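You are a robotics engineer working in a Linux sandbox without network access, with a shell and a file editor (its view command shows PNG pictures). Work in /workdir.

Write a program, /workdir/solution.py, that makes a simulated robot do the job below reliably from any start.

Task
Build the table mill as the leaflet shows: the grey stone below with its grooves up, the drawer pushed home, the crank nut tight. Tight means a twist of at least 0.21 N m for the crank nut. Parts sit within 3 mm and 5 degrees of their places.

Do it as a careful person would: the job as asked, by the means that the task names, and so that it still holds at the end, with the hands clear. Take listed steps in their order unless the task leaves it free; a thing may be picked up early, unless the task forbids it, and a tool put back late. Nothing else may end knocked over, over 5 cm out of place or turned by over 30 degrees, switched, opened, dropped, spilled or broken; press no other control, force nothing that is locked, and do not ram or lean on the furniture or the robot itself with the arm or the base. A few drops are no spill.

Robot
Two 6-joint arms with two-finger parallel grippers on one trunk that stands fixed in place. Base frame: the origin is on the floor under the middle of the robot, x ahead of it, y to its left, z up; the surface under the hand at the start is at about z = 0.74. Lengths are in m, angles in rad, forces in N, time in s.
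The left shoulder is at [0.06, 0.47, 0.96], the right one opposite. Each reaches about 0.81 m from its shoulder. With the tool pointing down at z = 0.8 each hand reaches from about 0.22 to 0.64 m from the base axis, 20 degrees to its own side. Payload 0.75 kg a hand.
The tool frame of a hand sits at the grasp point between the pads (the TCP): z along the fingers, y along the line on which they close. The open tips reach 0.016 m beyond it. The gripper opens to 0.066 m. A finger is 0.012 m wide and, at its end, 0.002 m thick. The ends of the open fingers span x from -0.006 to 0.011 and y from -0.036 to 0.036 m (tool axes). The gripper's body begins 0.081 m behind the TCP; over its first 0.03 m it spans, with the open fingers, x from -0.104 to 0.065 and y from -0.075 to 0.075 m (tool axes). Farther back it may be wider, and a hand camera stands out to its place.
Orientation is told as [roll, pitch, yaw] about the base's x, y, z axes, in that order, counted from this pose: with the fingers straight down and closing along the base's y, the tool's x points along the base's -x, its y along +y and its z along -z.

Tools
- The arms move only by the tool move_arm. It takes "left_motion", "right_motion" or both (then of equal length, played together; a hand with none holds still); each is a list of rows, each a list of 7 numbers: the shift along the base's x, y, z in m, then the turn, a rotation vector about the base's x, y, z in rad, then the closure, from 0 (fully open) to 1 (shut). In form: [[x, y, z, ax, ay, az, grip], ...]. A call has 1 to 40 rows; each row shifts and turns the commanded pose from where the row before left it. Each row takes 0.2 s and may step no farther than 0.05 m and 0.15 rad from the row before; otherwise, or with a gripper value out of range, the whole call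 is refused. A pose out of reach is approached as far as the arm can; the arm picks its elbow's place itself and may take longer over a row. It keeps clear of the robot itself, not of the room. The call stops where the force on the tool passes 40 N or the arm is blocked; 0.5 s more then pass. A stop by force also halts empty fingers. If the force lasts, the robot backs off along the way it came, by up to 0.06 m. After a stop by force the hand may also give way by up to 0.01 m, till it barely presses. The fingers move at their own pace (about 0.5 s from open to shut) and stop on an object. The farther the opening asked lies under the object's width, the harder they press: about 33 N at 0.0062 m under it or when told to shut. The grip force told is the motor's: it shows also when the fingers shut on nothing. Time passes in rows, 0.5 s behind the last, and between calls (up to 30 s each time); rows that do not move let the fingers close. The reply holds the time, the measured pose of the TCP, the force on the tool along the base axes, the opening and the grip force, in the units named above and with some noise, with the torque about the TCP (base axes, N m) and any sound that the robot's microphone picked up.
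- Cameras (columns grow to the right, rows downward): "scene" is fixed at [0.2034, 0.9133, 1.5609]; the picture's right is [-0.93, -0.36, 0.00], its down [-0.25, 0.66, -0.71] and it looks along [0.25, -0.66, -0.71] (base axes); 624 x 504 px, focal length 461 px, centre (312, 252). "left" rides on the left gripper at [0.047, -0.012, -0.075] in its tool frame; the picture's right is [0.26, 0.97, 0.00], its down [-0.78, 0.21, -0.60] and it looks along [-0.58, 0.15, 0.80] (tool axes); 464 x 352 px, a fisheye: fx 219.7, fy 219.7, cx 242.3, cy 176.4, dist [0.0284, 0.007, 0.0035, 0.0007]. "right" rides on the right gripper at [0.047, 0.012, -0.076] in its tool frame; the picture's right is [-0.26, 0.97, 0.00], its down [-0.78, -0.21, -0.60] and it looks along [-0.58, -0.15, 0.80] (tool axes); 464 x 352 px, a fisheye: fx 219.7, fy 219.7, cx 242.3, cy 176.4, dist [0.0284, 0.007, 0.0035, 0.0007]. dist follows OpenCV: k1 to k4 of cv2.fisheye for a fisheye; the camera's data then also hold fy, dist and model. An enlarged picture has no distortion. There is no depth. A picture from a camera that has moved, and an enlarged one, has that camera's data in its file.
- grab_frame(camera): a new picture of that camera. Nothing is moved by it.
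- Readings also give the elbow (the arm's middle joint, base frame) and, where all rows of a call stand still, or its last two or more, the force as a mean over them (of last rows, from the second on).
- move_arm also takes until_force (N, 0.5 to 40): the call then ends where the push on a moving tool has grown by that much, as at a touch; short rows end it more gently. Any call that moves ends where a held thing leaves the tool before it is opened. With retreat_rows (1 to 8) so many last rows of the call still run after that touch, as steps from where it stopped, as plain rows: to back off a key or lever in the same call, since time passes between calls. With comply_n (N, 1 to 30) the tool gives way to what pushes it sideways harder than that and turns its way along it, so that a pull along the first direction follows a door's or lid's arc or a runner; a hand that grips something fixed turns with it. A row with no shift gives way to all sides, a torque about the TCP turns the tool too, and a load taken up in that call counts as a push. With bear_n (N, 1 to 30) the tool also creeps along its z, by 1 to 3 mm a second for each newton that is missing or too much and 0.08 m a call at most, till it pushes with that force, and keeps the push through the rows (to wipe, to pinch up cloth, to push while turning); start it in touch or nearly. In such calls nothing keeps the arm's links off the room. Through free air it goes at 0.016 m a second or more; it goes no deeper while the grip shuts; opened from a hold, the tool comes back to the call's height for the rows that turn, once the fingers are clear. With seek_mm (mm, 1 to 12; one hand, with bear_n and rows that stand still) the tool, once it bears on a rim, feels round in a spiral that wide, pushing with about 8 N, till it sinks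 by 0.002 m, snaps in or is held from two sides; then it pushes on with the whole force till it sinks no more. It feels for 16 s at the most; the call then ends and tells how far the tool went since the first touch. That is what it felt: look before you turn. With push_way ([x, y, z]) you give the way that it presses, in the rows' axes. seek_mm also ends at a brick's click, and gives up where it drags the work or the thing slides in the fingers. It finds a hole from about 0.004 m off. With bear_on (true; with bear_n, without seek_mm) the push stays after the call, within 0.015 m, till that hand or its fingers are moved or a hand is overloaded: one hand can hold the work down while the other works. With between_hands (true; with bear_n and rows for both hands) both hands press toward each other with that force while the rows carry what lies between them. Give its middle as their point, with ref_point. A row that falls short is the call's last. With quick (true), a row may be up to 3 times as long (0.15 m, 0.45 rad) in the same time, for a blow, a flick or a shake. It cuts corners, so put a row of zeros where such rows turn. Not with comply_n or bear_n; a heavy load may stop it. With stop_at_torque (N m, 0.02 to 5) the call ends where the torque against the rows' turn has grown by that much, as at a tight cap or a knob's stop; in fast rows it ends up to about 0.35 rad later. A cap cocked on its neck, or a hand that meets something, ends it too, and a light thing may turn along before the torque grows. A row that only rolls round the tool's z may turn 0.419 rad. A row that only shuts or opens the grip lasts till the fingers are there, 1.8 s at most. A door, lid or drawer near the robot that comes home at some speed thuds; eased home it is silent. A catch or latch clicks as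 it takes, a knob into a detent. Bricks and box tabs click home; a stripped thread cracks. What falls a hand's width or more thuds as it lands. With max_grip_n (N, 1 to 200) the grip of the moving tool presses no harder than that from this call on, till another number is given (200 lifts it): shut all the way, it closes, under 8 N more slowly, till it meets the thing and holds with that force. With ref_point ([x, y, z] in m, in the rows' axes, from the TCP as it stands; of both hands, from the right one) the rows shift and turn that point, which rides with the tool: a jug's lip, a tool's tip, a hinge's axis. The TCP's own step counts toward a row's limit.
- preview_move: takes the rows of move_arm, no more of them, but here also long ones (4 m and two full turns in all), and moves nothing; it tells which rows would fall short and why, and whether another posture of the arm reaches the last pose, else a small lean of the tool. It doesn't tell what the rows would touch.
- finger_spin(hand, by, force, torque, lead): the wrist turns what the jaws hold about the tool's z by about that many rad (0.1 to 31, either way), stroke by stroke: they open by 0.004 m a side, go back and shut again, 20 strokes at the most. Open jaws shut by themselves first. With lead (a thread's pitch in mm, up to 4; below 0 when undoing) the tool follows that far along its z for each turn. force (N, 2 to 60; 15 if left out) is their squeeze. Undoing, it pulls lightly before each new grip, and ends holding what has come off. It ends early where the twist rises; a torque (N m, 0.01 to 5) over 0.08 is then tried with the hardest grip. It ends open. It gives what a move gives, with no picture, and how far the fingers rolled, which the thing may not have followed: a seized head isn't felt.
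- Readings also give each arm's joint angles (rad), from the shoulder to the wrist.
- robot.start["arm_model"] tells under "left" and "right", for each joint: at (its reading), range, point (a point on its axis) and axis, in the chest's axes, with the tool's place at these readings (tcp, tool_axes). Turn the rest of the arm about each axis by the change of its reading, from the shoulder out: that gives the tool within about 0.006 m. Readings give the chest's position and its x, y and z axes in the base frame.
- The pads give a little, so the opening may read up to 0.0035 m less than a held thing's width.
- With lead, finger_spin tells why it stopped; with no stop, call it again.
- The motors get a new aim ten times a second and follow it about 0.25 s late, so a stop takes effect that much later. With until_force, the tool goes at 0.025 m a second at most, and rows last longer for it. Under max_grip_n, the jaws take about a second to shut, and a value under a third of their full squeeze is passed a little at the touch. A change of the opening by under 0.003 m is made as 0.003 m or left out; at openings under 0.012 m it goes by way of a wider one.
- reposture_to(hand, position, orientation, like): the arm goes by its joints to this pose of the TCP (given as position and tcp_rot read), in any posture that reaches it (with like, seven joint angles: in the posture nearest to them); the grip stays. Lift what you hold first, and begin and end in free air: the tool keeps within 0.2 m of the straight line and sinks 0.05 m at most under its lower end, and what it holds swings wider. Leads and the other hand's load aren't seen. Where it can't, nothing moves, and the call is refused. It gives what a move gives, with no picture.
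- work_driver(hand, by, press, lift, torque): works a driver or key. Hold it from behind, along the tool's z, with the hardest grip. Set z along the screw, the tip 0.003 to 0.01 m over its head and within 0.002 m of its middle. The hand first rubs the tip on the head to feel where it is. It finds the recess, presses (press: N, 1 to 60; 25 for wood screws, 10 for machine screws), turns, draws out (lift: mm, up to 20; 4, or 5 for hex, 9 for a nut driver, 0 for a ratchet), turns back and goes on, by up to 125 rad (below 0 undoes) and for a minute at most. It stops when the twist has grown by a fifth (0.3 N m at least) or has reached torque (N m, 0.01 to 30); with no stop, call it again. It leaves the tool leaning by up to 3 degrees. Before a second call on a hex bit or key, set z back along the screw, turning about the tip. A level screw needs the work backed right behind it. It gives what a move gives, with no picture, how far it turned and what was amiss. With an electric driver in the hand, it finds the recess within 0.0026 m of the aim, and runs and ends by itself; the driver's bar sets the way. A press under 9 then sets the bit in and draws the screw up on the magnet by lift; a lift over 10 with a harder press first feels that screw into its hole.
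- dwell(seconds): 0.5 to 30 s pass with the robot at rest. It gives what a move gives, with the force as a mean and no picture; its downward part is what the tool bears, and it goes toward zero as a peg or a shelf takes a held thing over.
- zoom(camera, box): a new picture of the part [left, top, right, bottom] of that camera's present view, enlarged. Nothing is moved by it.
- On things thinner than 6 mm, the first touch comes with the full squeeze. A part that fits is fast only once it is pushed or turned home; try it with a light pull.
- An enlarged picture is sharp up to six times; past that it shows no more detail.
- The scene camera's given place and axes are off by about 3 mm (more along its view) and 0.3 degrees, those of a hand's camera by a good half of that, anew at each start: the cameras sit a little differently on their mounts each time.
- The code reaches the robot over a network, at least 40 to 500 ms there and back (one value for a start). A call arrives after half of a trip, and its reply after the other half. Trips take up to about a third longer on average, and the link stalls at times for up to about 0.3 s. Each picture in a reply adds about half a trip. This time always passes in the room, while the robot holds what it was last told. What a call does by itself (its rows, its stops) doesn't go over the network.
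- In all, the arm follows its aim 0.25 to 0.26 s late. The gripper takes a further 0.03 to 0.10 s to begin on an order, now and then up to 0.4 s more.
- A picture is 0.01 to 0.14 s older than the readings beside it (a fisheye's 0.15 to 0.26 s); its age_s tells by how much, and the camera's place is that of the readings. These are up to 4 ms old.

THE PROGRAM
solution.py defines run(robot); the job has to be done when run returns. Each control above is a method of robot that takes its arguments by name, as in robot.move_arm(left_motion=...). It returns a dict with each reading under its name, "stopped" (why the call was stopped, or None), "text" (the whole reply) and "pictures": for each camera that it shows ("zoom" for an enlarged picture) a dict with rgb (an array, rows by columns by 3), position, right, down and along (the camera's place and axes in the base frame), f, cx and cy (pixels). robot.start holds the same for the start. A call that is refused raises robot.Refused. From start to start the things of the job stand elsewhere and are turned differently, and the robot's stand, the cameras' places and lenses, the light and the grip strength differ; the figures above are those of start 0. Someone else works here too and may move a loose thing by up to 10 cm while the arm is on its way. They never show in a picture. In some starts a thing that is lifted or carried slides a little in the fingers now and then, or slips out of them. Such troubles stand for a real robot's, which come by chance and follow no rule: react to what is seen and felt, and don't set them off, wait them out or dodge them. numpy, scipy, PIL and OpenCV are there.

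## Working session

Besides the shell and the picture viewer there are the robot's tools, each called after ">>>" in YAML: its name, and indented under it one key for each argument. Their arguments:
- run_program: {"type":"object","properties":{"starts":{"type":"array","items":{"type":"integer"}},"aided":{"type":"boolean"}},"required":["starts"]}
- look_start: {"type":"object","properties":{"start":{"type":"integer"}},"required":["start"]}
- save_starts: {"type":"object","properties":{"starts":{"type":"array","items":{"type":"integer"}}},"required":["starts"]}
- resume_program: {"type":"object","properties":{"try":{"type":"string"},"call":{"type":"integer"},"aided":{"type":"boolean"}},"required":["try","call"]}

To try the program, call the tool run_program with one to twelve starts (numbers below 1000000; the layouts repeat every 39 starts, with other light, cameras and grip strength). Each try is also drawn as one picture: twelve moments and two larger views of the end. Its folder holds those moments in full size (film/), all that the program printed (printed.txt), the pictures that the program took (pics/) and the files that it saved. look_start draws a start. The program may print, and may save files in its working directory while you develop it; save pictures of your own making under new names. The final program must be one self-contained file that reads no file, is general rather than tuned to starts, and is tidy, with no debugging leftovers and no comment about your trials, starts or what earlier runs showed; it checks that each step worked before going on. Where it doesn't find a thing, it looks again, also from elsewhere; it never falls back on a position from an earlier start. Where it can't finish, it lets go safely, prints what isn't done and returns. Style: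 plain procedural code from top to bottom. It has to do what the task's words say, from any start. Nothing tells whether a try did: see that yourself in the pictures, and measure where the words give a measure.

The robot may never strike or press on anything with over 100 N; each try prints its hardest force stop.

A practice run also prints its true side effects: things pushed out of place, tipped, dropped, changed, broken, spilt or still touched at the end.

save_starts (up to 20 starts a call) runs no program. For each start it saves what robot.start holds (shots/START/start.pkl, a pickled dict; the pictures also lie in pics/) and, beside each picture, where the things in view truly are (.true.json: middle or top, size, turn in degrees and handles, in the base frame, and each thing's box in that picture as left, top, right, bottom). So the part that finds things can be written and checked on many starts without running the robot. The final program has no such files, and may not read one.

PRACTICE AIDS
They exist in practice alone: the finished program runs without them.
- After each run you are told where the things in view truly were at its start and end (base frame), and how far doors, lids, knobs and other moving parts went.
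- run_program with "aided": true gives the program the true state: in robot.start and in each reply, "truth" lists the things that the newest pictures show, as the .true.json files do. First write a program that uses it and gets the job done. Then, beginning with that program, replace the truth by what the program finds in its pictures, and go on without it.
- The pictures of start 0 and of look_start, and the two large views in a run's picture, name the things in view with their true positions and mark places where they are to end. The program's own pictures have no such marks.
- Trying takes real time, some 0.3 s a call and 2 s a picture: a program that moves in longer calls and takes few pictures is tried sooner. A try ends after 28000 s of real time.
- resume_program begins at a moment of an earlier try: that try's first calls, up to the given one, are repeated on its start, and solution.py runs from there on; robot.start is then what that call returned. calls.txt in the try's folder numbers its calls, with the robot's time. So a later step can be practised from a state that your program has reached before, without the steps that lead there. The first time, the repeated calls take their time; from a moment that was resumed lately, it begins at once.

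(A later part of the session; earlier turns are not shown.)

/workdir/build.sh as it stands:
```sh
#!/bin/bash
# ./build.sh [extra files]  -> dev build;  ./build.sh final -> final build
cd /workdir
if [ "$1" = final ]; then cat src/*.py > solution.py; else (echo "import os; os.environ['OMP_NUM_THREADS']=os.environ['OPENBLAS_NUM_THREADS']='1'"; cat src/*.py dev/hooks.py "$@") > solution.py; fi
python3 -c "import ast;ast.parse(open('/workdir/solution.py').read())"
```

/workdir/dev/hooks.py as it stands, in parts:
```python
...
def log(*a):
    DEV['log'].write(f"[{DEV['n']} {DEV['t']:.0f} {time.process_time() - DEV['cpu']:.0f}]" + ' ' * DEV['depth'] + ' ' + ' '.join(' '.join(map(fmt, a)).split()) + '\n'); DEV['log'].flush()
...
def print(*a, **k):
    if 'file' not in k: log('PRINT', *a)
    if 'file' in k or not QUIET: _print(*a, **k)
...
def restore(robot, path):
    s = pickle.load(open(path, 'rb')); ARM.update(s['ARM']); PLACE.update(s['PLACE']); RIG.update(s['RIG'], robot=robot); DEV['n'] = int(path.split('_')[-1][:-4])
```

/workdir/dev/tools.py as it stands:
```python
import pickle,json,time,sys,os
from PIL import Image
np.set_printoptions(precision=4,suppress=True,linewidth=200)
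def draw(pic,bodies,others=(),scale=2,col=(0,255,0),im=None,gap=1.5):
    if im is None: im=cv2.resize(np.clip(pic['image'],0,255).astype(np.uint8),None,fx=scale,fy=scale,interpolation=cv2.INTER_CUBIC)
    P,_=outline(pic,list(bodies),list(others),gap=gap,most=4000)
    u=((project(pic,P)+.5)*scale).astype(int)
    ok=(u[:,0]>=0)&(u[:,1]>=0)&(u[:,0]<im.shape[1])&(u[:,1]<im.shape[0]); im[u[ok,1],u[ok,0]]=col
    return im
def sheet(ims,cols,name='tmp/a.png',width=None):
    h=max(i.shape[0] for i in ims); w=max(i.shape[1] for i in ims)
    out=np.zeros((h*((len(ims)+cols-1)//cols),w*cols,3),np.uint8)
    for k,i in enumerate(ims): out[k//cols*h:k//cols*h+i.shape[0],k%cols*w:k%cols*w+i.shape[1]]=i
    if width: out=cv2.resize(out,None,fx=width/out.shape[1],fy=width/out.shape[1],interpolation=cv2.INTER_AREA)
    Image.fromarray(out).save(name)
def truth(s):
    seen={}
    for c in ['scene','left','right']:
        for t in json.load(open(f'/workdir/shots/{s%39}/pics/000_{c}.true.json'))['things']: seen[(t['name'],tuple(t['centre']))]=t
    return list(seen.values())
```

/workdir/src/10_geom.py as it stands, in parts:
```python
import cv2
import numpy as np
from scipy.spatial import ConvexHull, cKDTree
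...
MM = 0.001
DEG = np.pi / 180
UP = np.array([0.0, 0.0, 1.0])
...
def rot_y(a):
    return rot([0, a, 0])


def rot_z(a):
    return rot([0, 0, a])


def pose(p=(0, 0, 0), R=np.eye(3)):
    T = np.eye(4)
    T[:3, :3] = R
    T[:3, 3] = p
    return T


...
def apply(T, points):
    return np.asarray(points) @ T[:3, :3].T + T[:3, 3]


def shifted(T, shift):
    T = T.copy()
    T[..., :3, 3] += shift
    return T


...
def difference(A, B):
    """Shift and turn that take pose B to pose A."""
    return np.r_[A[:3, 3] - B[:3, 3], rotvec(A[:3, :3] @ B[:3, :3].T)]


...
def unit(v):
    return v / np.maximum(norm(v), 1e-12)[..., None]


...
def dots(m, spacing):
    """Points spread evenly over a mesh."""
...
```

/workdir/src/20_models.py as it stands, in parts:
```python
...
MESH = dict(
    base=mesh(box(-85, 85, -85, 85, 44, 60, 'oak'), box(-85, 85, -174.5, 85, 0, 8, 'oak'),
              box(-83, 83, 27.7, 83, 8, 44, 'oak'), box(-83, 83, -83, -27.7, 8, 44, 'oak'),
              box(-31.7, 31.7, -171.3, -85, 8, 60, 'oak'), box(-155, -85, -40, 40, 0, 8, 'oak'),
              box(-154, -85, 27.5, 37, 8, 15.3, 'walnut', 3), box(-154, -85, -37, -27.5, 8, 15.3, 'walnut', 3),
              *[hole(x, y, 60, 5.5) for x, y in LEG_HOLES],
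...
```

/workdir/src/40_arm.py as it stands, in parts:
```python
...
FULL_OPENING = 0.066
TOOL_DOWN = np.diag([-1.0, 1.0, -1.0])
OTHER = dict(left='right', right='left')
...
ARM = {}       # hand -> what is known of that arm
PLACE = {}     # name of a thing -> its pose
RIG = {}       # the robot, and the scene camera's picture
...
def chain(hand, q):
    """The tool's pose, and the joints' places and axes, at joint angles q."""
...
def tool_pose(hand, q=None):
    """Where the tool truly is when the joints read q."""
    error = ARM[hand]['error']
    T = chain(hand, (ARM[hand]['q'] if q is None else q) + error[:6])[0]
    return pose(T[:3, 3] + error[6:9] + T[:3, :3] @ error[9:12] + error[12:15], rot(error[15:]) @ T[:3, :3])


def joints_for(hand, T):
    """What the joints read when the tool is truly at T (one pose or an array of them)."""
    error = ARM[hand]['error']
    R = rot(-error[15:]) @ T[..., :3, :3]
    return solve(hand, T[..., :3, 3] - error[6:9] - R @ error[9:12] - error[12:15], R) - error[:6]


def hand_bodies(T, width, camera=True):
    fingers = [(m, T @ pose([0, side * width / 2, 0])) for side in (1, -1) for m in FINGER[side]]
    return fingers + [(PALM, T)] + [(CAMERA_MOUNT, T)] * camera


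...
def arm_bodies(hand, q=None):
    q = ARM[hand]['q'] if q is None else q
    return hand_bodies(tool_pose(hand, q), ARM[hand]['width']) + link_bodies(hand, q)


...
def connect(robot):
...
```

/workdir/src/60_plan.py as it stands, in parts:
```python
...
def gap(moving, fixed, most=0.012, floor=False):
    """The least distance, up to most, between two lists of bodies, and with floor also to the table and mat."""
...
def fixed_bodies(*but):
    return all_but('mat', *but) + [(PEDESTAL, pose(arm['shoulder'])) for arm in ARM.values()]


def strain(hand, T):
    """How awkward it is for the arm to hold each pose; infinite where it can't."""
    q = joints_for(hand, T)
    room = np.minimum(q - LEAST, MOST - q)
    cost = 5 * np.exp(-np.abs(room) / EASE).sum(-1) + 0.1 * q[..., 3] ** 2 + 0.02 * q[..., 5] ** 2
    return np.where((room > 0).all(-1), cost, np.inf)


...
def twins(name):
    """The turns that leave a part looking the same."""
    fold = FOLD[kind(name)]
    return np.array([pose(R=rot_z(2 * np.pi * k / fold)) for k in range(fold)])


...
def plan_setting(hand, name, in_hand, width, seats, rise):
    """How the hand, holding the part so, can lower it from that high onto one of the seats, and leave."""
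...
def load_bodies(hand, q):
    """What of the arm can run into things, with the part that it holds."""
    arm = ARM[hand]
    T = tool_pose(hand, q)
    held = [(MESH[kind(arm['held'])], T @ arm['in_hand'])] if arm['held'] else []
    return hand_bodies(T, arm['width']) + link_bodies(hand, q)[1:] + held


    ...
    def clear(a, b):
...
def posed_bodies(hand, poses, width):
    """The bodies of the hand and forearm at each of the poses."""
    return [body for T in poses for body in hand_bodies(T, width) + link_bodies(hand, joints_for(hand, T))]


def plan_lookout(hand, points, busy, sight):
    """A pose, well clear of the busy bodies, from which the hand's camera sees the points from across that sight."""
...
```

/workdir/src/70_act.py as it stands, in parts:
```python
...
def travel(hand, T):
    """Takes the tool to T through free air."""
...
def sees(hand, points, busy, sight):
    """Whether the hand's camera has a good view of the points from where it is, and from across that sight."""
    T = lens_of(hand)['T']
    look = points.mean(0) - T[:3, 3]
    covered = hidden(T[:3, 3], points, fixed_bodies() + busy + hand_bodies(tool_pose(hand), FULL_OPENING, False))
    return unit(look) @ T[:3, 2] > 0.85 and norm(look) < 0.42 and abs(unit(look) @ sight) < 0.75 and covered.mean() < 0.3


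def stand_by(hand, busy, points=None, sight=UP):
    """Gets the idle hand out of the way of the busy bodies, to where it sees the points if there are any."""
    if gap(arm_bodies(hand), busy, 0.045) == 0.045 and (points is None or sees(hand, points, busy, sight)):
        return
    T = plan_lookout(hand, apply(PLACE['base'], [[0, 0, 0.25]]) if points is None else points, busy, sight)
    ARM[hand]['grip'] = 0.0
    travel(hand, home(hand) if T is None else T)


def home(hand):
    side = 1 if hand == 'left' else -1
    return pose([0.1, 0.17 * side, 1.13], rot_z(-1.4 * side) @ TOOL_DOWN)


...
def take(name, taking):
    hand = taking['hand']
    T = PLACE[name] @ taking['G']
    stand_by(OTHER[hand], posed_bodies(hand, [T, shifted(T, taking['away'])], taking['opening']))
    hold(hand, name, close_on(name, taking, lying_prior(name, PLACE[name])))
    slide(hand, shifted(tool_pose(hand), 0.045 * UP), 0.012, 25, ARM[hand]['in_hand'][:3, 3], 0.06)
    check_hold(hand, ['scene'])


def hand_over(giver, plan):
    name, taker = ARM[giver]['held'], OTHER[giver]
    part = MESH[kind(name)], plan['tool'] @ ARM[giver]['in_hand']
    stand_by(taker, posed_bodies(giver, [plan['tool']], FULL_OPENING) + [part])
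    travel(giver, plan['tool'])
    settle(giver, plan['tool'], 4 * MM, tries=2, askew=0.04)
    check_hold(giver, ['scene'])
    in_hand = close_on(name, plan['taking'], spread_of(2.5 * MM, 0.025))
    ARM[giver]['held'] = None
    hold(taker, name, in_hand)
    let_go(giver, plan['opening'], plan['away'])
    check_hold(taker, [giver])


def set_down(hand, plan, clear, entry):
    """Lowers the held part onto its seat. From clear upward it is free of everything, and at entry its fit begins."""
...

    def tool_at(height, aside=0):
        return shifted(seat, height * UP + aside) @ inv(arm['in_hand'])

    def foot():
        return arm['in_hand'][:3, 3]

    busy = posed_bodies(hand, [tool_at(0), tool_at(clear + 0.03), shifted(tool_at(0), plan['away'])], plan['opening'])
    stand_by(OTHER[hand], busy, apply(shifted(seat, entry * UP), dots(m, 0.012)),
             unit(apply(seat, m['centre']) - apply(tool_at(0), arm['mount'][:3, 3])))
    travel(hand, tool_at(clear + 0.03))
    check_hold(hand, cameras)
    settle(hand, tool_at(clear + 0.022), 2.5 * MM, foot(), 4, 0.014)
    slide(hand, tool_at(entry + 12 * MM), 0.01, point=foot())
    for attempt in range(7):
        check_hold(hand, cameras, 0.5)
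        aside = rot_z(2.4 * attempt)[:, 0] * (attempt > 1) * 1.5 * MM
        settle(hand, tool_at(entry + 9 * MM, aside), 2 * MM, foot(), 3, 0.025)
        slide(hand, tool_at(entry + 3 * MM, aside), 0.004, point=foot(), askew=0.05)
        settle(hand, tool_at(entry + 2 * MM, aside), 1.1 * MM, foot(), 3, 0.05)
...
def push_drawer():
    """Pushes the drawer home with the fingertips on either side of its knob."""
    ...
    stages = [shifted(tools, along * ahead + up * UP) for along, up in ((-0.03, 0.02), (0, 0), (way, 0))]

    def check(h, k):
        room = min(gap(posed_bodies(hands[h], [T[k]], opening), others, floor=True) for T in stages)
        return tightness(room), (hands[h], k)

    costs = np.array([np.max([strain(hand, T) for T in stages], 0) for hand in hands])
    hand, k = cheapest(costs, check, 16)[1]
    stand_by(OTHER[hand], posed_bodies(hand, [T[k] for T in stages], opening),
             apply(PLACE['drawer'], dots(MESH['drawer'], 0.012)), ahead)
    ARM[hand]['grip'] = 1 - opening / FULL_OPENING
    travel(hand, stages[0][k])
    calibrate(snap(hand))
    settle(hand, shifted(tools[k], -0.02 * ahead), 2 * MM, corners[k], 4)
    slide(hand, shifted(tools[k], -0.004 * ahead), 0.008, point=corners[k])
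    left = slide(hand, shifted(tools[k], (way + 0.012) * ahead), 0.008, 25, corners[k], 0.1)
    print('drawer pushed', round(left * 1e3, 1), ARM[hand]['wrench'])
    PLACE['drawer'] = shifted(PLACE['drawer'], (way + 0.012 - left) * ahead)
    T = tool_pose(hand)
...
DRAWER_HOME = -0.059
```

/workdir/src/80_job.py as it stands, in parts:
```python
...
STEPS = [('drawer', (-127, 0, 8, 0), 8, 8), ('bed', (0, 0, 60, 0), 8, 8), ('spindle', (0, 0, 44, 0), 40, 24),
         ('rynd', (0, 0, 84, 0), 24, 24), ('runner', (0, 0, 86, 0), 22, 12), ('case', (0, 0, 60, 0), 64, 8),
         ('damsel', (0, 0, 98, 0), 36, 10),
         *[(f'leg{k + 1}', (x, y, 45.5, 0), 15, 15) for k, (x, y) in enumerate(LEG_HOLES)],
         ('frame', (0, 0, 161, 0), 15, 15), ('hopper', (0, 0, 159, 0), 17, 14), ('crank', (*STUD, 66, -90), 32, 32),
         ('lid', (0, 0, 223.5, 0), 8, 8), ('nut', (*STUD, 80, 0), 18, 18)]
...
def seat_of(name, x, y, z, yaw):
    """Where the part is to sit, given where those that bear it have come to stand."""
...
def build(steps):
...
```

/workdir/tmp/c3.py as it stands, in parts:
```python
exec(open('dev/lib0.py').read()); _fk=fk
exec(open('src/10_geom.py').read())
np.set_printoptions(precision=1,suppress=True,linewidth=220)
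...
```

View /workdir/start0/pics/000_scene.png

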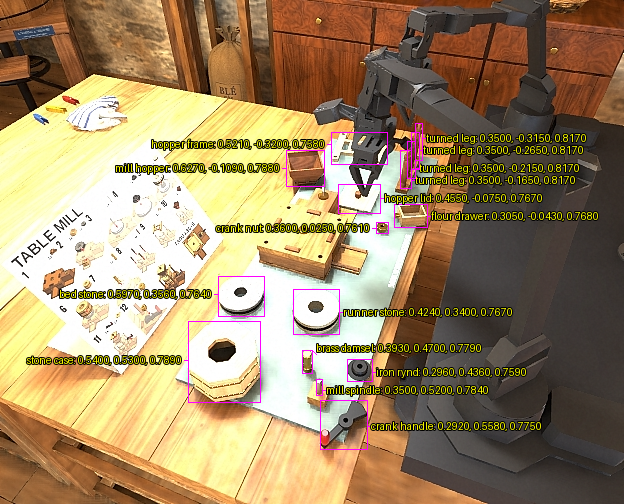

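```bash
cd /workdir && cat dev/env2.py dev/mock.py tmp/t2.py; ls tmp | head -50; ls runs/020_start0 runs/020_start0/film
```

```text
import glob
for _f in sorted(glob.glob('/workdir/src/*.py'))+['/workdir/dev/tools.py']: exec(compile(open(_f).read(),_f,'exec'))
exec(open('/workdir/dev/env2.py').read())
NAME={'flour drawer':'drawer','bed stone':'bed','mill spindle':'spindle','iron rynd':'rynd','runner stone':'runner','stone case':'case','brass damsel':'damsel','turned leg':'leg','hopper frame':'frame','mill hopper':'hopper','hopper lid':'lid','crank handle':'crank','crank nut':'nut'}
YAW0={'drawer':90,'frame':90}
class Fake: pass
def load_start(s):
    r=Fake(); r.start=pickle.load(open(f'/workdir/shots/{s}/start.pkl','rb')); PLACE.clear(); connect(r); return r
def true_places(s):
    ts=truth(s); sp=[t for t in ts if t['name']=='mill spindle'][0]['centre']; off=np.r_[sp[0]-.35,sp[1]-.52,0]
    B=pose(np.array([.525,.155,.752])+off)
    out=dict(base=B,mat=B,rack=B@pose([-.175,-.395,0]),block=B@pose([-.175,.365,0]))
    keep=dict(PLACE); PLACE.update(out)
    for k in range(4): out[f'leg{k+1}']=out['rack']@pose([0,.075-.05*k,0])
    for t in ts:
        n=NAME[t['name']]
        if n=='leg': continue
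        m=MESH[n]; R=rot_z((t['yaw']+YAW0.get(n,0))*DEG)
        if t['tilt']>45: R=R@min(rests(n),key=lambda R:abs(np.degrees(np.arccos(R[2,2]))-t['tilt']))
        c=np.r_[t['centre'][:2],.752]+R@(m['mass_centre']-m['centre'])*[1,1,0]
        out[n]=laid(m,R,c[None])[0] if t['tilt'] else pose(np.r_[t['centre'][:2],.752]-R@(m['centre']*[1,1,0]),R)
    PLACE.clear(); PLACE.update(keep)
    return out
exec(open('dev/mock.py').read())
STEPS=[('drawer',(-128,0,8,0),.008),('bed',(0,0,60,0),.008),('spindle',(0,0,60,0),.024),('rynd',(0,0,84,0),.04),('runner',(0,0,86,0),.038),('case',(0,0,60,0),.064),('damsel',(0,0,98,0),.036)]+[(f'leg{k+1}',(x,y,45.5,0),.015) for k,(x,y) in enumerate(LEG_HOLES)]+[('frame',(0,0,161,0),.015),('hopper',(0,0,159,0),.014),('crank',(0,-140,66,-90),.032),('lid',(0,0,223.5,0),.008),('nut',(0,-140,80,0),.018)]
def tl(T): return round(np.degrees(np.arccos(-T[2,2])))
for s in map(int,sys.argv[1:]):
    load_start(s); PLACE.update(true_places(s)); out=[]
    for name,(x,y,z,yaw),rise in STEPS:
        if name not in PLACE: continue
        seat=PLACE['base']@pose(np.array([x,y,z])*MM,rot_z(yaw*DEG)); seats=seat@twins(name); t=time.time(); rise+=.015
        cost,tk=plan_fetching(name,seats,rise); txt=f'{name}:{cost:.1f}'
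        if tk:
            h=tk['hand']; txt+=f" {h[0]}{tl(PLACE[name]@tk['G'])}"
            c,p=plan_setting(h,name,inv(tk['G']),tk['width'],seats,rise)
            if c>12:
                c,p=plan_passing(h,name,inv(tk['G']),tk['width'],finishing(name,seats,rise))
                if p and 'taking' in p: txt+=f" >H{tl(seat@p['taking']['G'])}"
                elif p: txt+=f" >S{(p['seat'][:2,3]*1e3).round()}"
        out.append(txt+(f' ({time.time()-t:.0f}s)' if time.time()-t>2 else '')); PLACE[name]=seat if name!='drawer' else seat@pose([.07,0,0])
    print(s,' | '.join(out),flush=True)
a.png
b.png
b0.png
b1.png
c1.py
c2.py
c3.py
cal22.pkl
cal5.pkl
cal7.pkl
g.py
g2.py
j1.py
j2.py
j3.py
j4.py
leaf.png
leafR.png
leaf_s.png
m0.png
m1.png
m2.png
mont.py
o1
o2
p1.py
p2.py
p3.py
sc.pkl
st.py
t1.py
t2.py
tab.py
tab2.py
tri.py
runs/020_start0:
calls.txt
dbg
film
film.png
joints.txt
log.txt
pics
printed.txt
solution.py

runs/020_start0/film:
00_0s.png
01_7s.png
02_47s.png
03_53s.png
04_65s.png
05_81s.png
06_96s.png
07_108s.png
08_124s.png
09_134s.png
10_149s.png
11_158s.png
```

```bash
cd /workdir && export OMP_NUM_THREADS=1 OPENBLAS_NUM_THREADS=1 && cat >> dev/mock.py <<'EOF'
def load_state(path):
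    s = pickle.load(open(path, 'rb')); ARM.update(s['ARM']); PLACE.clear(); PLACE.update(s['PLACE']); RIG.update(s['RIG'])
EOF
cat > tmp/d1.py <<'EOF'
exec(open('dev/mock.py').read())
load_state('runs/020_start0/dbg/state_82.pkl')
opening, ahead = 0.026, PLACE['base'][:3, 0]
front = apply(PLACE['drawer'], np.array([-25.2, 0, 20]) * MM)
way = (apply(PLACE['base'], [DRAWER_HOME, 0, 0]) - PLACE['drawer'][:3, 3]) @ ahead
print(front,way)
others = fixed_bodies('drawer')
for az in (0,-30,-45):
 for tilt in (20,30,40,48,56,64):
  for roll in (0,np.pi):
    R=PLACE['base'][:3, :3] @ rot_z(az*DEG)@rot_y(-tilt * DEG) @ TOOL_DOWN @ rot_z(roll)
    p=max(np.array([[-1.6, 0, 16], [8.5, 0, 16]]) * MM, key=lambda p: R @ p @ ahead)
    T=pose(front-R@p,R)
    st=[shifted(T, along * ahead + up * UP) for along, up in ((-0.03, 0.02), (0, 0), (way, 0))]
    print(az,tilt,round(roll),[(h[0],np.round([strain(h,X) for X in st],1)) for h in ARM],[round(gap(hand_bodies(X,opening),others,floor=True)*1e3,1) for X in st],joints_for('left',T).round(2))
EOF
python3 tmp/d1.py
cat > tmp/d2.py <<'EOF'
exec(open('dev/mock.py').read())
load_state('runs/020_start5/dbg/state_53.pkl')
print(PLACE['drawer'][:3,3], {h:(ARM[h]['q'].round(2),tool_pose(h)[:3,3].round(3)) for h in ARM})
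_pw=plan_way
def plan_way(h,goal):
    others = fixed_bodies(ARM[h]['held']) + arm_bodies(OTHER[h])
    print('goal',goal.round(2),tool_pose(h,goal)[:3,3],gap(load_bodies(h,goal),others,0.03,True)); 
    return _pw(h,goal)
def follow(*a,**k): pass
seats=seat_of('drawer',-127,0,8,0)@twins('drawer')
c,plan=plan_setting('left','drawer',ARM['left']['in_hand'],ARM['left']['held_width'],seats,.028)
set_down('left',plan,.008,.008)
EOF
python3 tmp/d2.py 2>&1 | tail -5 | cut -c1-200; python3 tmp/d2.py 2>&1 | head -3
```

```text
[0.3676 0.1509 0.78  ] 0.0674580448367189
0 20 0 [('l', array([0.2, 0.2, 0.2])), ('r', array([inf, inf, inf]))] [12.0, 12.0, np.float64(-0.0)] [-0.89  0.46  1.93  0.44  0.58 -1.32]
0 20 3 [('l', array([0.2, 0.3, 0.2])), ('r', array([inf, inf, inf]))] [12.0, 12.0, np.float64(1.6)] [-0.91  0.46  1.94  0.44  0.57  1.8 ]
0 30 0 [('l', array([0.3, 0.4, 0.3])), ('r', array([inf, inf, inf]))] [12.0, 12.0, np.float64(1.8)] [-0.96  0.46  2.02  0.86  0.54 -1.78]
0 30 3 [('l', array([0.3, 0.4, 0.4])), ('r', array([inf, inf, inf]))] [12.0, 12.0, np.float64(4.3)] [-0.98  0.46  2.02  0.87  0.54  1.34]
0 40 0 [('l', array([0.4, 0.5, 0.5])), ('r', array([inf, inf, inf]))] [12.0, 12.0, np.float64(4.5)] [-1.04  0.49  2.08  1.25  0.61 -2.21]
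0 40 3 [('l', array([0.3, 0.4, 0.4])), ('r', array([inf, inf, inf]))] [12.0, 12.0, np.float64(6.9)] [-1.05  0.5   2.08  1.25  0.62  0.91]
0 48 0 [('l', array([0.7, 0.7, 0.7])), ('r', array([inf, inf, inf]))] [12.0, 12.0, np.float64(6.6)] [-1.09  0.54  2.11  1.46  0.73 -2.46]
0 48 3 [('l', array([0.4, 0.4, 0.5])), ('r', array([inf, inf, inf]))] [12.0, 12.0, np.float64(5.0)] [-1.1   0.55  2.11  1.47  0.73  0.66]
0 56 0 [('l', array([1.1, 1.3, 1.1])), ('r', array([inf, inf, inf]))] [12.0, np.float64(11.5), np.float64(8.6)] [-1.14  0.6   2.13  1.6   0.87 -2.65]
0 56 3 [('l', array([0.5, 0.5, 0.6])), ('r', array([inf, inf, inf]))] [12.0, np.float64(-3.4), np.float64(-3.4)] [-1.15  0.62  2.12  1.6   0.87  0.48]
0 64 0 [('l', array([2. , 2.4, 1.9])), ('r', array([inf, inf, inf]))] [12.0, np.float64(10.6), np.float64(3.5)] [-1.18  0.68  2.12  1.69  1.02 -2.78]
0 64 3 [('l', array([0.5, 0.6, 0.8])), ('r', array([inf, inf, inf]))] [np.float64(-3.0), np.float64(-23.0), np.float64(-23.0)] [-1.19  0.7   2.12  1.68  1.03  0.35]
-30 20 0 [('l', array([0.7, 0.9, 0.4])), ('r', array([inf, inf, inf]))] [12.0, 12.0, np.float64(-0.1)] [-0.81  0.41  2.03  0.21  0.37 -0.55]
-30 20 3 [('l', array([1.1, 1.5, 2.8])), ('r', array([inf, inf, inf]))] [12.0, 12.0, np.float64(-0.2)] [-0.82  0.41  2.04  0.23  0.36  2.56]
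-30 30 0 [('l', array([2.8, 4.1, 3.6])), ('r', array([inf, inf, inf]))] [12.0, 12.0, np.float64(-0.1)] [-0.84  0.39  2.16  1.05  0.18 -1.42]
-30 30 3 [('l', array([2.9, 4.2, 4.2])), ('r', array([inf, inf, inf]))] [12.0, 12.0, np.float64(-0.1)] [-0.85  0.39  2.17  1.13  0.18  1.64]
-30 40 0 [('l', array([2.7, 3.8, 5.8])), ('r', array([inf, inf, inf]))] [12.0, 12.0, np.float64(-0.0)] [-0.87  0.41  2.27  2.21  0.31 -2.6 ]
-30 40 3 [('l', array([2.4, 3.2, 5.4])), ('r', array([inf, inf, inf]))] [12.0, 12.0, np.float64(-0.0)] [-0.88  0.42  2.28  2.23  0.33  0.51]
-30 48 0 [('l', array([4.9, 7.3, inf])), ('r', array([inf, inf, inf]))] [12.0, 12.0, np.float64(-0.1)] [-0.9   0.45  2.33  2.46  0.53 -2.88]
-30 48 3 [('l', array([3. , 4.1, inf])), ('r', array([inf, inf, inf]))] [12.0, np.float64(11.7), np.float64(0.2)] [-0.91  0.47  2.34  2.46  0.55  0.25]
-30 56 0 [('l', array([inf, inf, inf])), ('r', array([inf, inf, inf]))] [12.0, np.float64(11.1), np.float64(-0.1)] [-0.92  0.53  2.38  2.55  0.77 -3.  ]
-30 56 3 [('l', array([3.8, 5.1, inf])), ('r', array([inf, inf, inf]))] [12.0, np.float64(-3.4), np.float64(-3.4)] [-0.93  0.54  2.38  2.55  0.79  0.13]
-30 64 0 [('l', array([inf, inf, inf])), ('r', array([inf, inf, inf]))] [12.0, np.float64(3.5), np.float64(0.4)] [-0.95  0.62  2.39  2.58  1.02 -3.07]
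-30 64 3 [('l', array([4.3, 5.6, inf])), ('r', array([inf, inf, inf]))] [np.float64(-3.0), np.float64(-23.0), np.float64(-23.0)] [-0.95  0.64  2.39  2.58  1.03  0.06]
-45 20 0 [('l', array([1. , 1.1, 0.5])), ('r', array([inf, inf, inf]))] [12.0, 12.0, np.float64(-0.1)] [-0.76  0.41  2.04 -0.09  0.33  0.02]
-45 20 3 [('l', array([inf, inf, 5.1])), ('r', array([inf, inf, inf]))] [12.0, 12.0, np.float64(-0.1)] [-0.76  0.4   2.06 -0.09  0.32 -3.13]
-45 30 0 [('l', array([inf, inf, 4.4])), ('r', array([inf, inf, inf]))] [12.0, 12.0, np.float64(-1.5)] [-0.76  0.38  2.18 -0.16  0.04  0.09]
-45 30 3 [('l', array([inf, inf, 5.6])), ('r', array([inf, inf, inf]))] [12.0, 12.0, np.float64(-0.7)] [-0.76  0.38  2.19 -0.14  0.02 -3.08]
-45 40 0 [('l', array([inf, inf, inf])), ('r', array([inf, inf, inf]))] [12.0, 12.0, np.float64(-1.2)] [-0.75  0.4   2.29 -3.21  0.26  3.14]
-45 40 3 [('l', array([inf, inf, inf])), ('r', array([inf, inf, inf]))] [12.0, 12.0, np.float64(-1.3)] [-0.76  0.41  2.3  -3.22  0.28  0.01]
-45 48 0 [('l', array([inf, inf, inf])), ('r', array([inf, inf, inf]))] [12.0, np.float64(11.8), np.float64(-1.0)] [-0.75  0.44  2.36 -3.21  0.52  3.15]
-45 48 3 [('l', array([inf, inf, inf])), ('r', array([inf, inf, inf]))] [12.0, np.float64(5.0), np.float64(-1.2)] [-0.76  0.46  2.37 -3.22  0.54  0.01]
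-45 56 0 [('l', array([inf, inf, inf])), ('r', array([inf, inf, inf]))] [12.0, np.float64(9.8), np.float64(-1.3)] [-0.75  0.52  2.41 -3.22  0.78  3.15]
-45 56 3 [('l', array([inf, inf, inf])), ('r', array([inf, inf, inf]))] [12.0, np.float64(-3.4), np.float64(-3.4)] [-0.76  0.53  2.42 -3.22  0.8   0.01]
-45 64 0 [('l', array([inf, inf, inf])), ('r', array([inf, inf, inf]))] [12.0, np.float64(3.5), np.float64(-0.9)] [-0.75  0.62  2.43 -3.22  1.04  3.15]
-45 64 3 [('l', array([inf, inf, inf])), ('r', array([inf, inf, inf]))] [np.float64(-3.0), np.float64(-23.0), np.float64(-23.0)] [-0.76  0.63  2.43 -3.22  1.06  0.01]
  File "/workdir/tmp/d2.py", line 8, in plan_way
    return _pw(h,goal)
  File "/workdir/src/60_plan.py", line 372, in plan_way
    raise Setback(f'no clear way for the {hand} arm')
Setback: no clear way for the right arm
[ 0.3221 -0.0998  0.7985] {'left': (array([-1.17,  0.98,  0.8 ,  0.33,  1.17, -0.75]), array([ 0.338, -0.081,  0.833])), 'right': (array([ 1.45, -0.18,  1.53, -0.01,  1.71,  0.08]), array([ 0.103, -0.168,  1.133]))}
goal [ 1.37  0.53  1.32 -0.05  0.73  1.67] [0.1888 0.108  0.9349] -0.002087085619939667
Traceback (most recent call last):
```

```bash
cd /workdir && python3 - <<'EOF'
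import re
p='src/70_act.py'; s=open(p).read()
old=s[s.index("def stand_by("):s.index("def home(")]
new='''def make_room(hand, busy):
    """Gets the idle hand out of the way of the busy bodies."""
    if gap(arm_bodies(hand), busy, 0.045) < 0.045:
        travel(hand, home(hand))


def stand_by(hand, busy, points, sight):
    """Takes the idle hand, if it can, to where it sees the points and is clear of the busy bodies."""
    if not sees(hand, points, busy, sight):
        T = plan_lookout(hand, points, busy + arm_bodies(OTHER[hand]), sight)
        if T is not None:
            ARM[hand]['grip'] = 0.0
            with suppress(Setback):
                travel(hand, T)


'''
s=s.replace(old,new)
s=s.replace("stand_by(OTHER[hand], posed_bodies(hand, [T, shifted(T, taking['away'])], taking['opening']))","make_room(OTHER[hand], posed_bodies(hand, [T, shifted(T, taking['away'])], taking['opening']))")
s=s.replace("stand_by(taker, posed_bodies(giver, [plan['tool']], FULL_OPENING) + [part])","make_room(taker, posed_bodies(giver, [plan['tool']], FULL_OPENING) + [part])")
s=s.replace('''    stand_by(OTHER[hand], busy, apply(shifted(seat, entry * UP), dots(m, 0.012)),
             unit(apply(seat, m['centre']) - apply(tool_at(0), arm['mount'][:3, 3])))
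    travel(hand, tool_at(clear + 0.03))
''','''    make_room(OTHER[hand], busy)
    travel(hand, tool_at(clear + 0.03))
    stand_by(OTHER[hand], busy, apply(shifted(seat, entry * UP), dots(m, 0.012)),
             unit(apply(seat, m['centre']) - apply(tool_at(0), arm['mount'][:3, 3])))
''')
s=s.replace("room = min(gap(posed_bodies(hands[h], [T[k]], opening), others, floor=True) for T in stages)","room = min(gap(hand_bodies(T[k], opening), others, floor=True) for T in stages)")
s=s.replace('''    stand_by(OTHER[hand], posed_bodies(hand, [T[k] for T in stages], opening),
             apply(PLACE['drawer'], dots(MESH['drawer'], 0.012)), ahead)
''','''    make_room(OTHER[hand], posed_bodies(hand, [T[k] for T in stages], opening))
''')
open(p,'w').write(s)
p='src/10_geom.py'; s=open(p).read()
s=s.replace("import cv2\n","from contextlib import suppress\n\nimport cv2\n",1); open(p,'w').write(s)
EOF
cat > dev/e4.py <<'EOF'
def main(robot):
    restore(robot, '/workdir/runs/020_start0/dbg/state_82.pkl')
    push_drawer()
    build(STEPS[1:7])
EOF
./build.sh dev/e4.py; tail -3 runs/020_start0/calls.txt | cut -c1-200
```

```text
80 157.3 s grab_frame
81 157.7 s zoom
82 158.2 s zoom
```

>>> resume_program:
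  try: "020_start0"
  call: 82

```text
start 0: the program ran to its end; ended at 960 s after 557 calls; force stops 0; side effects: quern bed is still touched; picture: runs/021_start0/film.png
truly, at the start (base frame, m): flour drawer middle [0.305, -0.043, 0.768], turned 116.0 degrees; bed stone middle [0.597, 0.356, 0.764], turned -52.0 degrees; mill spindle middle [0.35, 0.52, 0.784], turned -90.0 degrees; iron rynd middle [0.296, 0.436, 0.759], turned 98.0 degrees; runner stone middle [0.424, 0.34, 0.767], turned 158.0 degrees; stone case middle [0.54, 0.53, 0.789], turned -103.0 degrees; brass damsel middle [0.393, 0.47, 0.779], turned 149.0 degrees; turned leg middle [0.35, -0.165, 0.817], turned -90.0 degrees; turned leg middle [0.35, -0.215, 0.817], turned -90.0 degrees; turned leg middle [0.35, -0.265, 0.817], turned -90.0 degrees; turned leg middle [0.35, -0.315, 0.817], turned -90.0 degrees; hopper frame middle [0.521, -0.32, 0.758], turned 8.0 degrees; mill hopper middle [0.627, -0.109, 0.788], turned -151.0 degrees; hopper lid middle [0.455, -0.075, 0.767], turned -90.0 degrees; crank handle middle [0.292, 0.558, 0.775], turned 65.0 degrees; crank nut middle [0.36, 0.025, 0.761], turned -90.0 degrees
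truly, at the end (base frame, m): flour drawer middle [0.626, 0.201, 0.776], turned -121.0 degrees; bed stone middle [0.581, 0.193, 1.159], turned 135.0 degrees; mill spindle middle [0.35, 0.52, 0.784], turned -90.0 degrees; iron rynd middle [0.296, 0.436, 0.759], turned 98.0 degrees; runner stone middle [0.424, 0.34, 0.767], turned 158.0 degrees; stone case middle [0.54, 0.53, 0.789], turned -103.0 degrees; brass damsel middle [0.393, 0.47, 0.779], turned 149.0 degrees; turned leg middle [0.35, -0.165, 0.817], turned -90.0 degrees; turned leg middle [0.35, -0.215, 0.817], turned -90.0 degrees; turned leg middle [0.35, -0.265, 0.817], turned -90.0 degrees; turned leg middle [0.35, -0.315, 0.817], turned -90.0 degrees; hopper frame middle [0.521, -0.32, 0.758], turned 8.0 degrees; mill hopper middle [0.627, -0.109, 0.788], turned -151.0 degrees; hopper lid middle [0.455, -0.075, 0.767], turned -90.0 degrees; crank handle middle [0.292, 0.558, 0.775], turned 65.0 degrees; crank nut middle [0.36, 0.025, 0.761], turned -90.0 degrees
```

View /workdir/runs/021_start0/film.png

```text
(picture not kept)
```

```bash
cd /workdir && cut -c1-170 runs/021_start0/log.txt | head -70; cat runs/021_start0/printed.txt | head
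```

```text
[82 0 0] > push_drawer
[83 163 1]  travel (1) right [0.9 -11.5 -17.4 0.2 -41.4 5]
[84 172 2]  REPLY None ["left hand out of reach, approached as far as the arm can: row 35 (row 35: the arm would meet the robot's body; short by 0.008 m and 0.0 rad)"]
[84 172 2]  travel (1) left [-3.3 2.6 -12 -18.2 -8.1 -23.6]
[85 172 2]  calibrate left True score 0.68/700 [3.6 1.9 0 5.6 -9.7 8.4] r [0.7 1.6 -0.4 4.5 -2.7 2]
[86 174 2]  REPLY None ["left hand out of reach, approached as far as the arm can: row 1 (row 1: the arm would meet the robot's body; short by 0.006 m and 0.0 rad)"]
[87 175 2]  REPLY None ["left hand out of reach, approached as far as the arm can: row 1 (row 1: the arm would meet the robot's body; short by 0.005 m and 0.0 rad)"]
[88 176 2]  REPLY None ["left hand out of reach, approached as far as the arm can: row 1 (row 1: the arm would meet the robot's body; short by 0.005 m and 0.017 rad)"]
[89 176 2]  REPLY None ["left hand out of reach, approached as far as the arm can: row 1 (row 1: the arm would meet the robot's body; short by 0.005 m and 0.017 rad)"]
[89 176 2]  settle (4) left [3.3 0.4 -31.3 -23.2 1.1 -29.7]
[90 177 2]  REPLY None ["left hand out of reach, approached as far as the arm can: row 1 (row 1: the arm would meet the robot's body; short by 0.007 m and 0.035 rad)"]
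[91 178 2]  REPLY None ["left hand out of reach, approached as far as the arm can: row 1 (row 1: the arm would meet the robot's body; short by 0.007 m and 0.035 rad)"]
[91 178 2]  slide (2) left left 36.5 [19.3 0.7 -30.9 -21.1 -2.1 -30.3] [0.4 -1.6 5.4]
[104 197 2]  slide (13) left left -5.6 [-10 -3.1 -14 -46.4 -34.7 -25.2] [-10 7.1 0.8]
[104 197 2]  PRINT drawer pushed -5.6 [-10 7.1 0.8 -0.1 0 -0.1]
[106 200 2]  relax (2) left [-3 3.8 0.3]
[109 205 2]  slide (3) left left 0.6 [-10.6 5.2 -23.4 -6.5 6.5 2.3] [3.7 -4 -4.2]
[110 205 2]  calibrate left True score 0.25/700 [0.7 0.6 0.7 3 -1.8 2.2] r [0.3 0.5 0.5 2.5 -1.1 1.3]
[110 205 2]  measure drawer False score 0.00 l:0.00/0 moved [0 0 0 0 0 0]
[110 205 2]  PRINT drawer False [-41.4 0.1 8.1]
[110 205 2] > mount bed 0.008 0.008
[110 205 6]  plan_fetching (0) bed 3.2 left tilt 22 camz 0.38 w 40.7 at [-23.9 17.9 25.7]
[110 205 6]  > take bed
[111 215 7]   travel (1) left [-12.7 -3.8 1.2 -206.7 148.3 -95.4]
[112 215 7]   calibrate left True score 0.67/323 [2.4 -2.8 3.1 -2.7 -6.1 -1.2] r [1.2 -0.7 2.6 -0.8 -4 0.1]
[113 215 7]   measure bed True score 0.78 l:0.68/164 s:0.82/300 moved [0.5 -0.5 -1.1 5.9 -2.9 0]
[116 222 7]   settle (3) left [-16.3 0.2 -13.2 23.8 86.7 0.9]
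[119 226 7]   slide (3) left left -5.6 [6.5 -1.3 3.4 -9.5 -24.6 -1.6] [-7.4 2 2.9]
[120 226 7]   calibrate left True score 0.49/253 [0.9 0.3 1.5 0.2 -1.4 0.7] r [0.9 0.1 1.8 0.2 -1.8 0.6]
[120 226 7]   measure bed True score 0.70 l:0.70/186 moved [-0.4 0.3 0.1 -1.1 4.2 0]
[122 229 7]   settle (2) left [0.2 0.2 2.5 -11.2 -16.2 -5.9]
[124 232 7]   slide (2) left left 0.3 [3.7 -0.8 0.3 -10 -20.4 -0.6] [-7.2 0.9 3.4]
[125 233 7]   settle (1) left [0.2 0.1 1.2 -11 -18.2 -2.6]
[126 234 7]   set_opening (1) left 0.0 -> 40.0
[132 243 8]   slide (6) left left -1.5 [-0.7 0.9 -1.5 -14.7 -25.5 -14.3] [10.7 -3.8 -8.6]
[133 243 8]   calibrate left True score 0.57/379 [1 -0.9 2.6 -4.3 -3.9 -0.7] r [0.9 -0.5 2.8 -3.8 -3.6 -0.4]
[134 243 8]   measure bed True score 0.64 l:0.68/203 s:0.62/300 moved [-0.2 -1.3 -1 -23.5 5 7.8]
[134 243 8]  > set_down left 0.008 0.008
[135 251 9]   travel (1) left [-28.5 -5.5 14.3 4.3 -65.5 59.4]
[136 256 10]   travel (1) right [13.2 12.6 8.5 7.7 -7.1 -53.1]
[137 256 10]   calibrate left True score 0.28/426 [0.1 0 -0.5 3.1 0.1 0.7] r [0.5 -0.2 0.7 1.1 -1.5 0.5]
[138 256 11]   calibrate right False score 0.17/392 [0 0 0 0 0 0] r [0 0 0 0 0 0]
[139 256 11]   measure bed True score 0.64 l:0.61/203 s:0.66/300 moved [-0.4 0.1 -0.1 24.9 -20.3 8.4]
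[143 264 11]   settle (4) left [-4.8 2.1 -5.9 15.1 16.9 6.8]
[144 265 11]   slide (1) left left 0.1 [2.4 -2.5 -1.2 9.1 2.4 14.4] [9.4 -8.8 -6.8]
[145 265 11]   calibrate left True score 0.26/569 [-0.2 0.3 0.6 1.9 -1.4 0.5] r [0 0.2 0.7 2.1 -1.7 0.6]
[146 265 12]   calibrate right False score 0.21/413 [0 0 0 0 0 0] r [0 0 0 0 0 0]
[147 265 12]   measure bed True score 0.65 l:0.66/204 s:0.64/300 moved [0.3 -0.1 0.1 -2.2 4.2 7.6]
[150 271 12]   settle (3) left [-1.3 0 -4.8 24.6 22.2 5.9]
[154 275 12]   slide (4) left left 5.1 [-3 0.3 -4.8 29.3 -0.1 26.3] [5 -1.7 1.3]
[157 279 12]   settle (3) left [-1.4 -0.9 -5.1 17.8 -12.4 12]
[159 282 12]   slide (2) left left 16.7 [-1.5 -0.5 -16.7 24.5 -1.6 20.5] [15.1 -5.9 12.5]
[160 282 12]   calibrate left True score 0.26/579 [0.3 0.7 0.6 0.9 -1.8 0.8] r [0.3 0.7 0.7 1.4 -2 0.9]
[161 282 13]   calibrate right False score 0.21/410 [0 0 0 0 0 0] r [0 0 0 0 0 0]
[162 282 14]   measure bed True score 0.65 l:0.67/300 s:0.62/300 moved [4 0.6 -3 167.1 -209.5 23.8]
[162 282 14]   PRINT bed on seat [10.2 3.5 13.8 144.3 -209 3.2]
[164 288 14]   relax (2) left [7.2 -6.4 1.3]
[170 296 14]   slide (6) left left 0.1 [1.7 -1.6 2.1 -28 -13.5 -5.8] [1.1 1.1 -8.1]
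[171 296 14]   calibrate left True score 0.33/602 [0 0 0.4 0.7 -2.9 0] r [0.1 0.1 0.5 0.9 -2.9 0.2]
[172 296 15]   calibrate right False score 0.20/406 [0 0 0 0 0 0] r [0 0 0 0 0 0]
[173 296 15]   measure bed True score 0.67 l:0.68/300 s:0.67/300 moved [0 -0.1 0.6 -2.5 11.4 4]
[176 302 15]   settle (3) left [1.7 2.1 -3.2 24.7 3.2 6.9]
[179 305 15]   slide (3) left left 1.0 [0.8 -1.5 -1.2 25.2 2 6.7] [-10.1 5.7 -3]
[182 309 15]   settle (3) left [1.1 -1.5 1.5 28.2 4.9 9.3]
[184 311 15]   slide (2) left left 9.2 [-1.7 0.5 -9.6 35.5 16.2 13.5] [-3.7 1.2 6.6]
[185 311 15]   calibrate left True score 0.28/585 [0.2 0.6 0.8 0.9 -3 0.6] r [0.2 0.5 0.9 1.2 -3.6 0.7]
[186 311 16]   calibrate right False score 0.21/413 [0 0 0 0 0 0] r [0 0 0 0 0 0]
[187 311 16]   measure bed True score 0.70 l:0.69/300 s:0.70/300 moved [-0.2 -0.1 -0.3 -14.1 9.5 -7.1]
[187 311 16]   PRINT bed on seat [3.5 -0.5 9 -49.3 -7.7 -18]
[189 316 16]   relax (2) left [9.7 -5.2 4]
```

```bash
cd /workdir
cat > dev/e5.py <<'EOF'
def main(robot):
    connect(robot)
    for hand in ARM:
        follow(hand, np.linspace(ARM[hand]['q'], joints_for(hand, pose([0.3, 0.47 * (1 if hand == 'left' else -1), 1.1], TOOL_DOWN)), 30)[1:])
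    rng = np.random.default_rng(1); out = []
    while len(out) < 500:
        hand = 'left' if len(out) % 5 else 'right'; side = 1 if hand == 'left' else -1
        R = rot_z(side * rng.uniform(-100, 60) * DEG) @ rot_y(-rng.uniform(0, 65) * DEG) @ TOOL_DOWN @ rot_z(rng.uniform(-3, 3))
        p = np.array([rng.uniform(0.36, 0.45), side * rng.uniform(-0.15, 0.35), rng.uniform(0.76, 1.15)])
        T = pose(p, R)
        if not np.isfinite(strain(hand, T)): continue
        qs = np.linspace(ARM[hand]['q'], joints_for(hand, T), 5); Ts = [chain(hand, q)[0] for q in qs]
        rows = [[*difference(b, a).tolist(), 0] for a, b in zip(Ts, Ts[1:])] + [[-0.01, 0, 0, 0, 0, 0, 0]] * 36
        try: r = robot.r.preview_move(**{hand + '_motion': rows})
        except robot.Refused as e: log(e); continue
        out.append((hand, T, r['text'], ARM[hand]['q']))
    pickle.dump(out, open('prev.pkl', 'wb'))
EOF
./build.sh dev/e5.py; grep -n "REPLY" runs/021_start0/log.txt | cut -c1-220 | tail -8
```

```text
382:[632 949 52]   REPLY None ['left hand out of reach, approached as far as the arm can: row 1 (row 1: joint 3, 5 at its end (1 is at the shoulder); short by 0.01 m and 0.087 rad)']
384:[633 950 52]   REPLY None ['left hand out of reach, approached as far as the arm can: row 1 (row 1: the arm is stretched; short by 0.009 m and 0.052 rad)']
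385:[634 951 52]   REPLY None ['left hand out of reach, approached as far as the arm can: row 1 (row 1: joint 5 at its end (1 is at the shoulder); short by 0.013 m and 0.07 rad)']
386:[635 952 52]   REPLY None ['left hand out of reach, approached as far as the arm can: row 1 (row 1: joint 5 at its end (1 is at the shoulder); short by 0.011 m and 0.07 rad)']
387:[636 954 52]   REPLY None ['left hand out of reach, approached as far as the arm can: row 1 (row 1: joint 5 at its end (1 is at the shoulder); short by 0.004 m and 0.035 rad)']
388:[637 955 52]   REPLY None ['left hand out of reach, approached as far as the arm can: row 2 (row 2: joint 5 at its end (1 is at the shoulder); short by 0.005 m and 0.087 rad)']
389:[638 956 52]   REPLY None ['left hand out of reach, approached as far as the arm can: row 1 (row 1: joint 5 at its end (1 is at the shoulder); short by 0.004 m and 0.052 rad)']
391:[639 960 52]   REPLY stopped in row 18 (left hand): the arm was blocked; the commanded pose is now the measured one ['left hand out of reach, approached as far as the arm can: row 17 (row 17: joint 4 at its end (1 is
```

>>> run_program:
  starts: [0]

```text
start 0: the program ran to its end; ended at 123 s after 502 calls; force stops 0; side effects: none; picture: runs/022_start0/film.png
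truly, at the start (base frame, m): flour drawer middle [0.305, -0.043, 0.768], turned 116.0 degrees; bed stone middle [0.597, 0.356, 0.764], turned -52.0 degrees; mill spindle middle [0.35, 0.52, 0.784], turned -90.0 degrees; iron rynd middle [0.296, 0.436, 0.759], turned 98.0 degrees; runner stone middle [0.424, 0.34, 0.767], turned 158.0 degrees; stone case middle [0.54, 0.53, 0.789], turned -103.0 degrees; brass damsel middle [0.393, 0.47, 0.779], turned 149.0 degrees; turned leg middle [0.35, -0.165, 0.817], turned -90.0 degrees; turned leg middle [0.35, -0.215, 0.817], turned -90.0 degrees; turned leg middle [0.35, -0.265, 0.817], turned -90.0 degrees; turned leg middle [0.35, -0.315, 0.817], turned -90.0 degrees; hopper frame middle [0.521, -0.32, 0.758], turned 8.0 degrees; mill hopper middle [0.627, -0.109, 0.788], turned -151.0 degrees; hopper lid middle [0.455, -0.075, 0.767], turned -90.0 degrees; crank handle middle [0.292, 0.558, 0.775], turned 65.0 degrees; crank nut middle [0.36, 0.025, 0.761], turned -90.0 degrees
truly, at the end (base frame, m): flour drawer middle [0.305, -0.043, 0.768], turned 116.0 degrees; bed stone middle [0.597, 0.356, 0.764], turned -52.0 degrees; mill spindle middle [0.35, 0.52, 0.784], turned -90.0 degrees; iron rynd middle [0.296, 0.436, 0.759], turned 98.0 degrees; runner stone middle [0.424, 0.34, 0.767], turned 158.0 degrees; stone case middle [0.54, 0.53, 0.789], turned -103.0 degrees; brass damsel middle [0.393, 0.47, 0.779], turned 149.0 degrees; turned leg middle [0.35, -0.165, 0.817], turned -90.0 degrees; turned leg middle [0.35, -0.215, 0.817], turned -90.0 degrees; turned leg middle [0.35, -0.265, 0.817], turned -90.0 degrees; turned leg middle [0.35, -0.315, 0.817], turned -90.0 degrees; hopper frame middle [0.521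, -0.32, 0.758], turned 8.0 degrees; mill hopper middle [0.627, -0.109, 0.788], turned -151.0 degrees; hopper lid middle [0.455, -0.075, 0.767], turned -90.0 degrees; crank handle middle [0.292, 0.558, 0.775], turned 65.0 degrees; crank nut middle [0.36, 0.025, 0.761], turned -90.0 degrees
```

```bash
cd /workdir && export OMP_NUM_THREADS=1 OPENBLAS_NUM_THREADS=1 && python3 - <<'EOF'
import pickle
o=pickle.load(open('runs/022_start0/prev.pkl','rb'))
for h,T,t,q in o[:12]: print(h,T[:3,3].round(3),repr(t[:330]))
EOF
```

```text
right [ 0.445 -0.006  0.925] 'every row is in reach'
left [0.362 0.227 0.97 ] 'every row is in reach'
left [ 0.401 -0.083  0.917] 'every row is in reach'
left [0.385 0.093 1.142] 'every row is in reach'
left [0.43  0.157 1.118] 'every row is in reach'
right [ 0.366 -0.171  1.093] 'every row is in reach'
left [0.406 0.105 1.054] 'every row is in reach'
left [ 0.431 -0.054  1.073] 'every row is in reach'
left [0.425 0.268 0.87 ] 'every row is in reach'
left [ 0.447 -0.075  0.948] 'every row is in reach'
right [ 0.362 -0.187  1.118] 'right hand would fall short: row 39, 40 (row 39: joint 6 at its end (1 is at the shoulder); short by 0.011 m and 0.0 rad; no clear posture reaches the last pose from here; it does with the tool turned by [0.262, 0.454, -0.07] rad about the base axes)'
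left [0.382 0.234 0.843] "left hand would fall short: row 17, 18, 19, 20, 21, 22, 23, 24, 25, 26, 27, 28, 29, 30, 31, 32, 33, 34, 35, 36, 37, 38, 39, 40 (row 17: the arm would meet the robot's body; short by 0.005 m and 0.0 rad; no clear posture reaches the last pose from here)"
```

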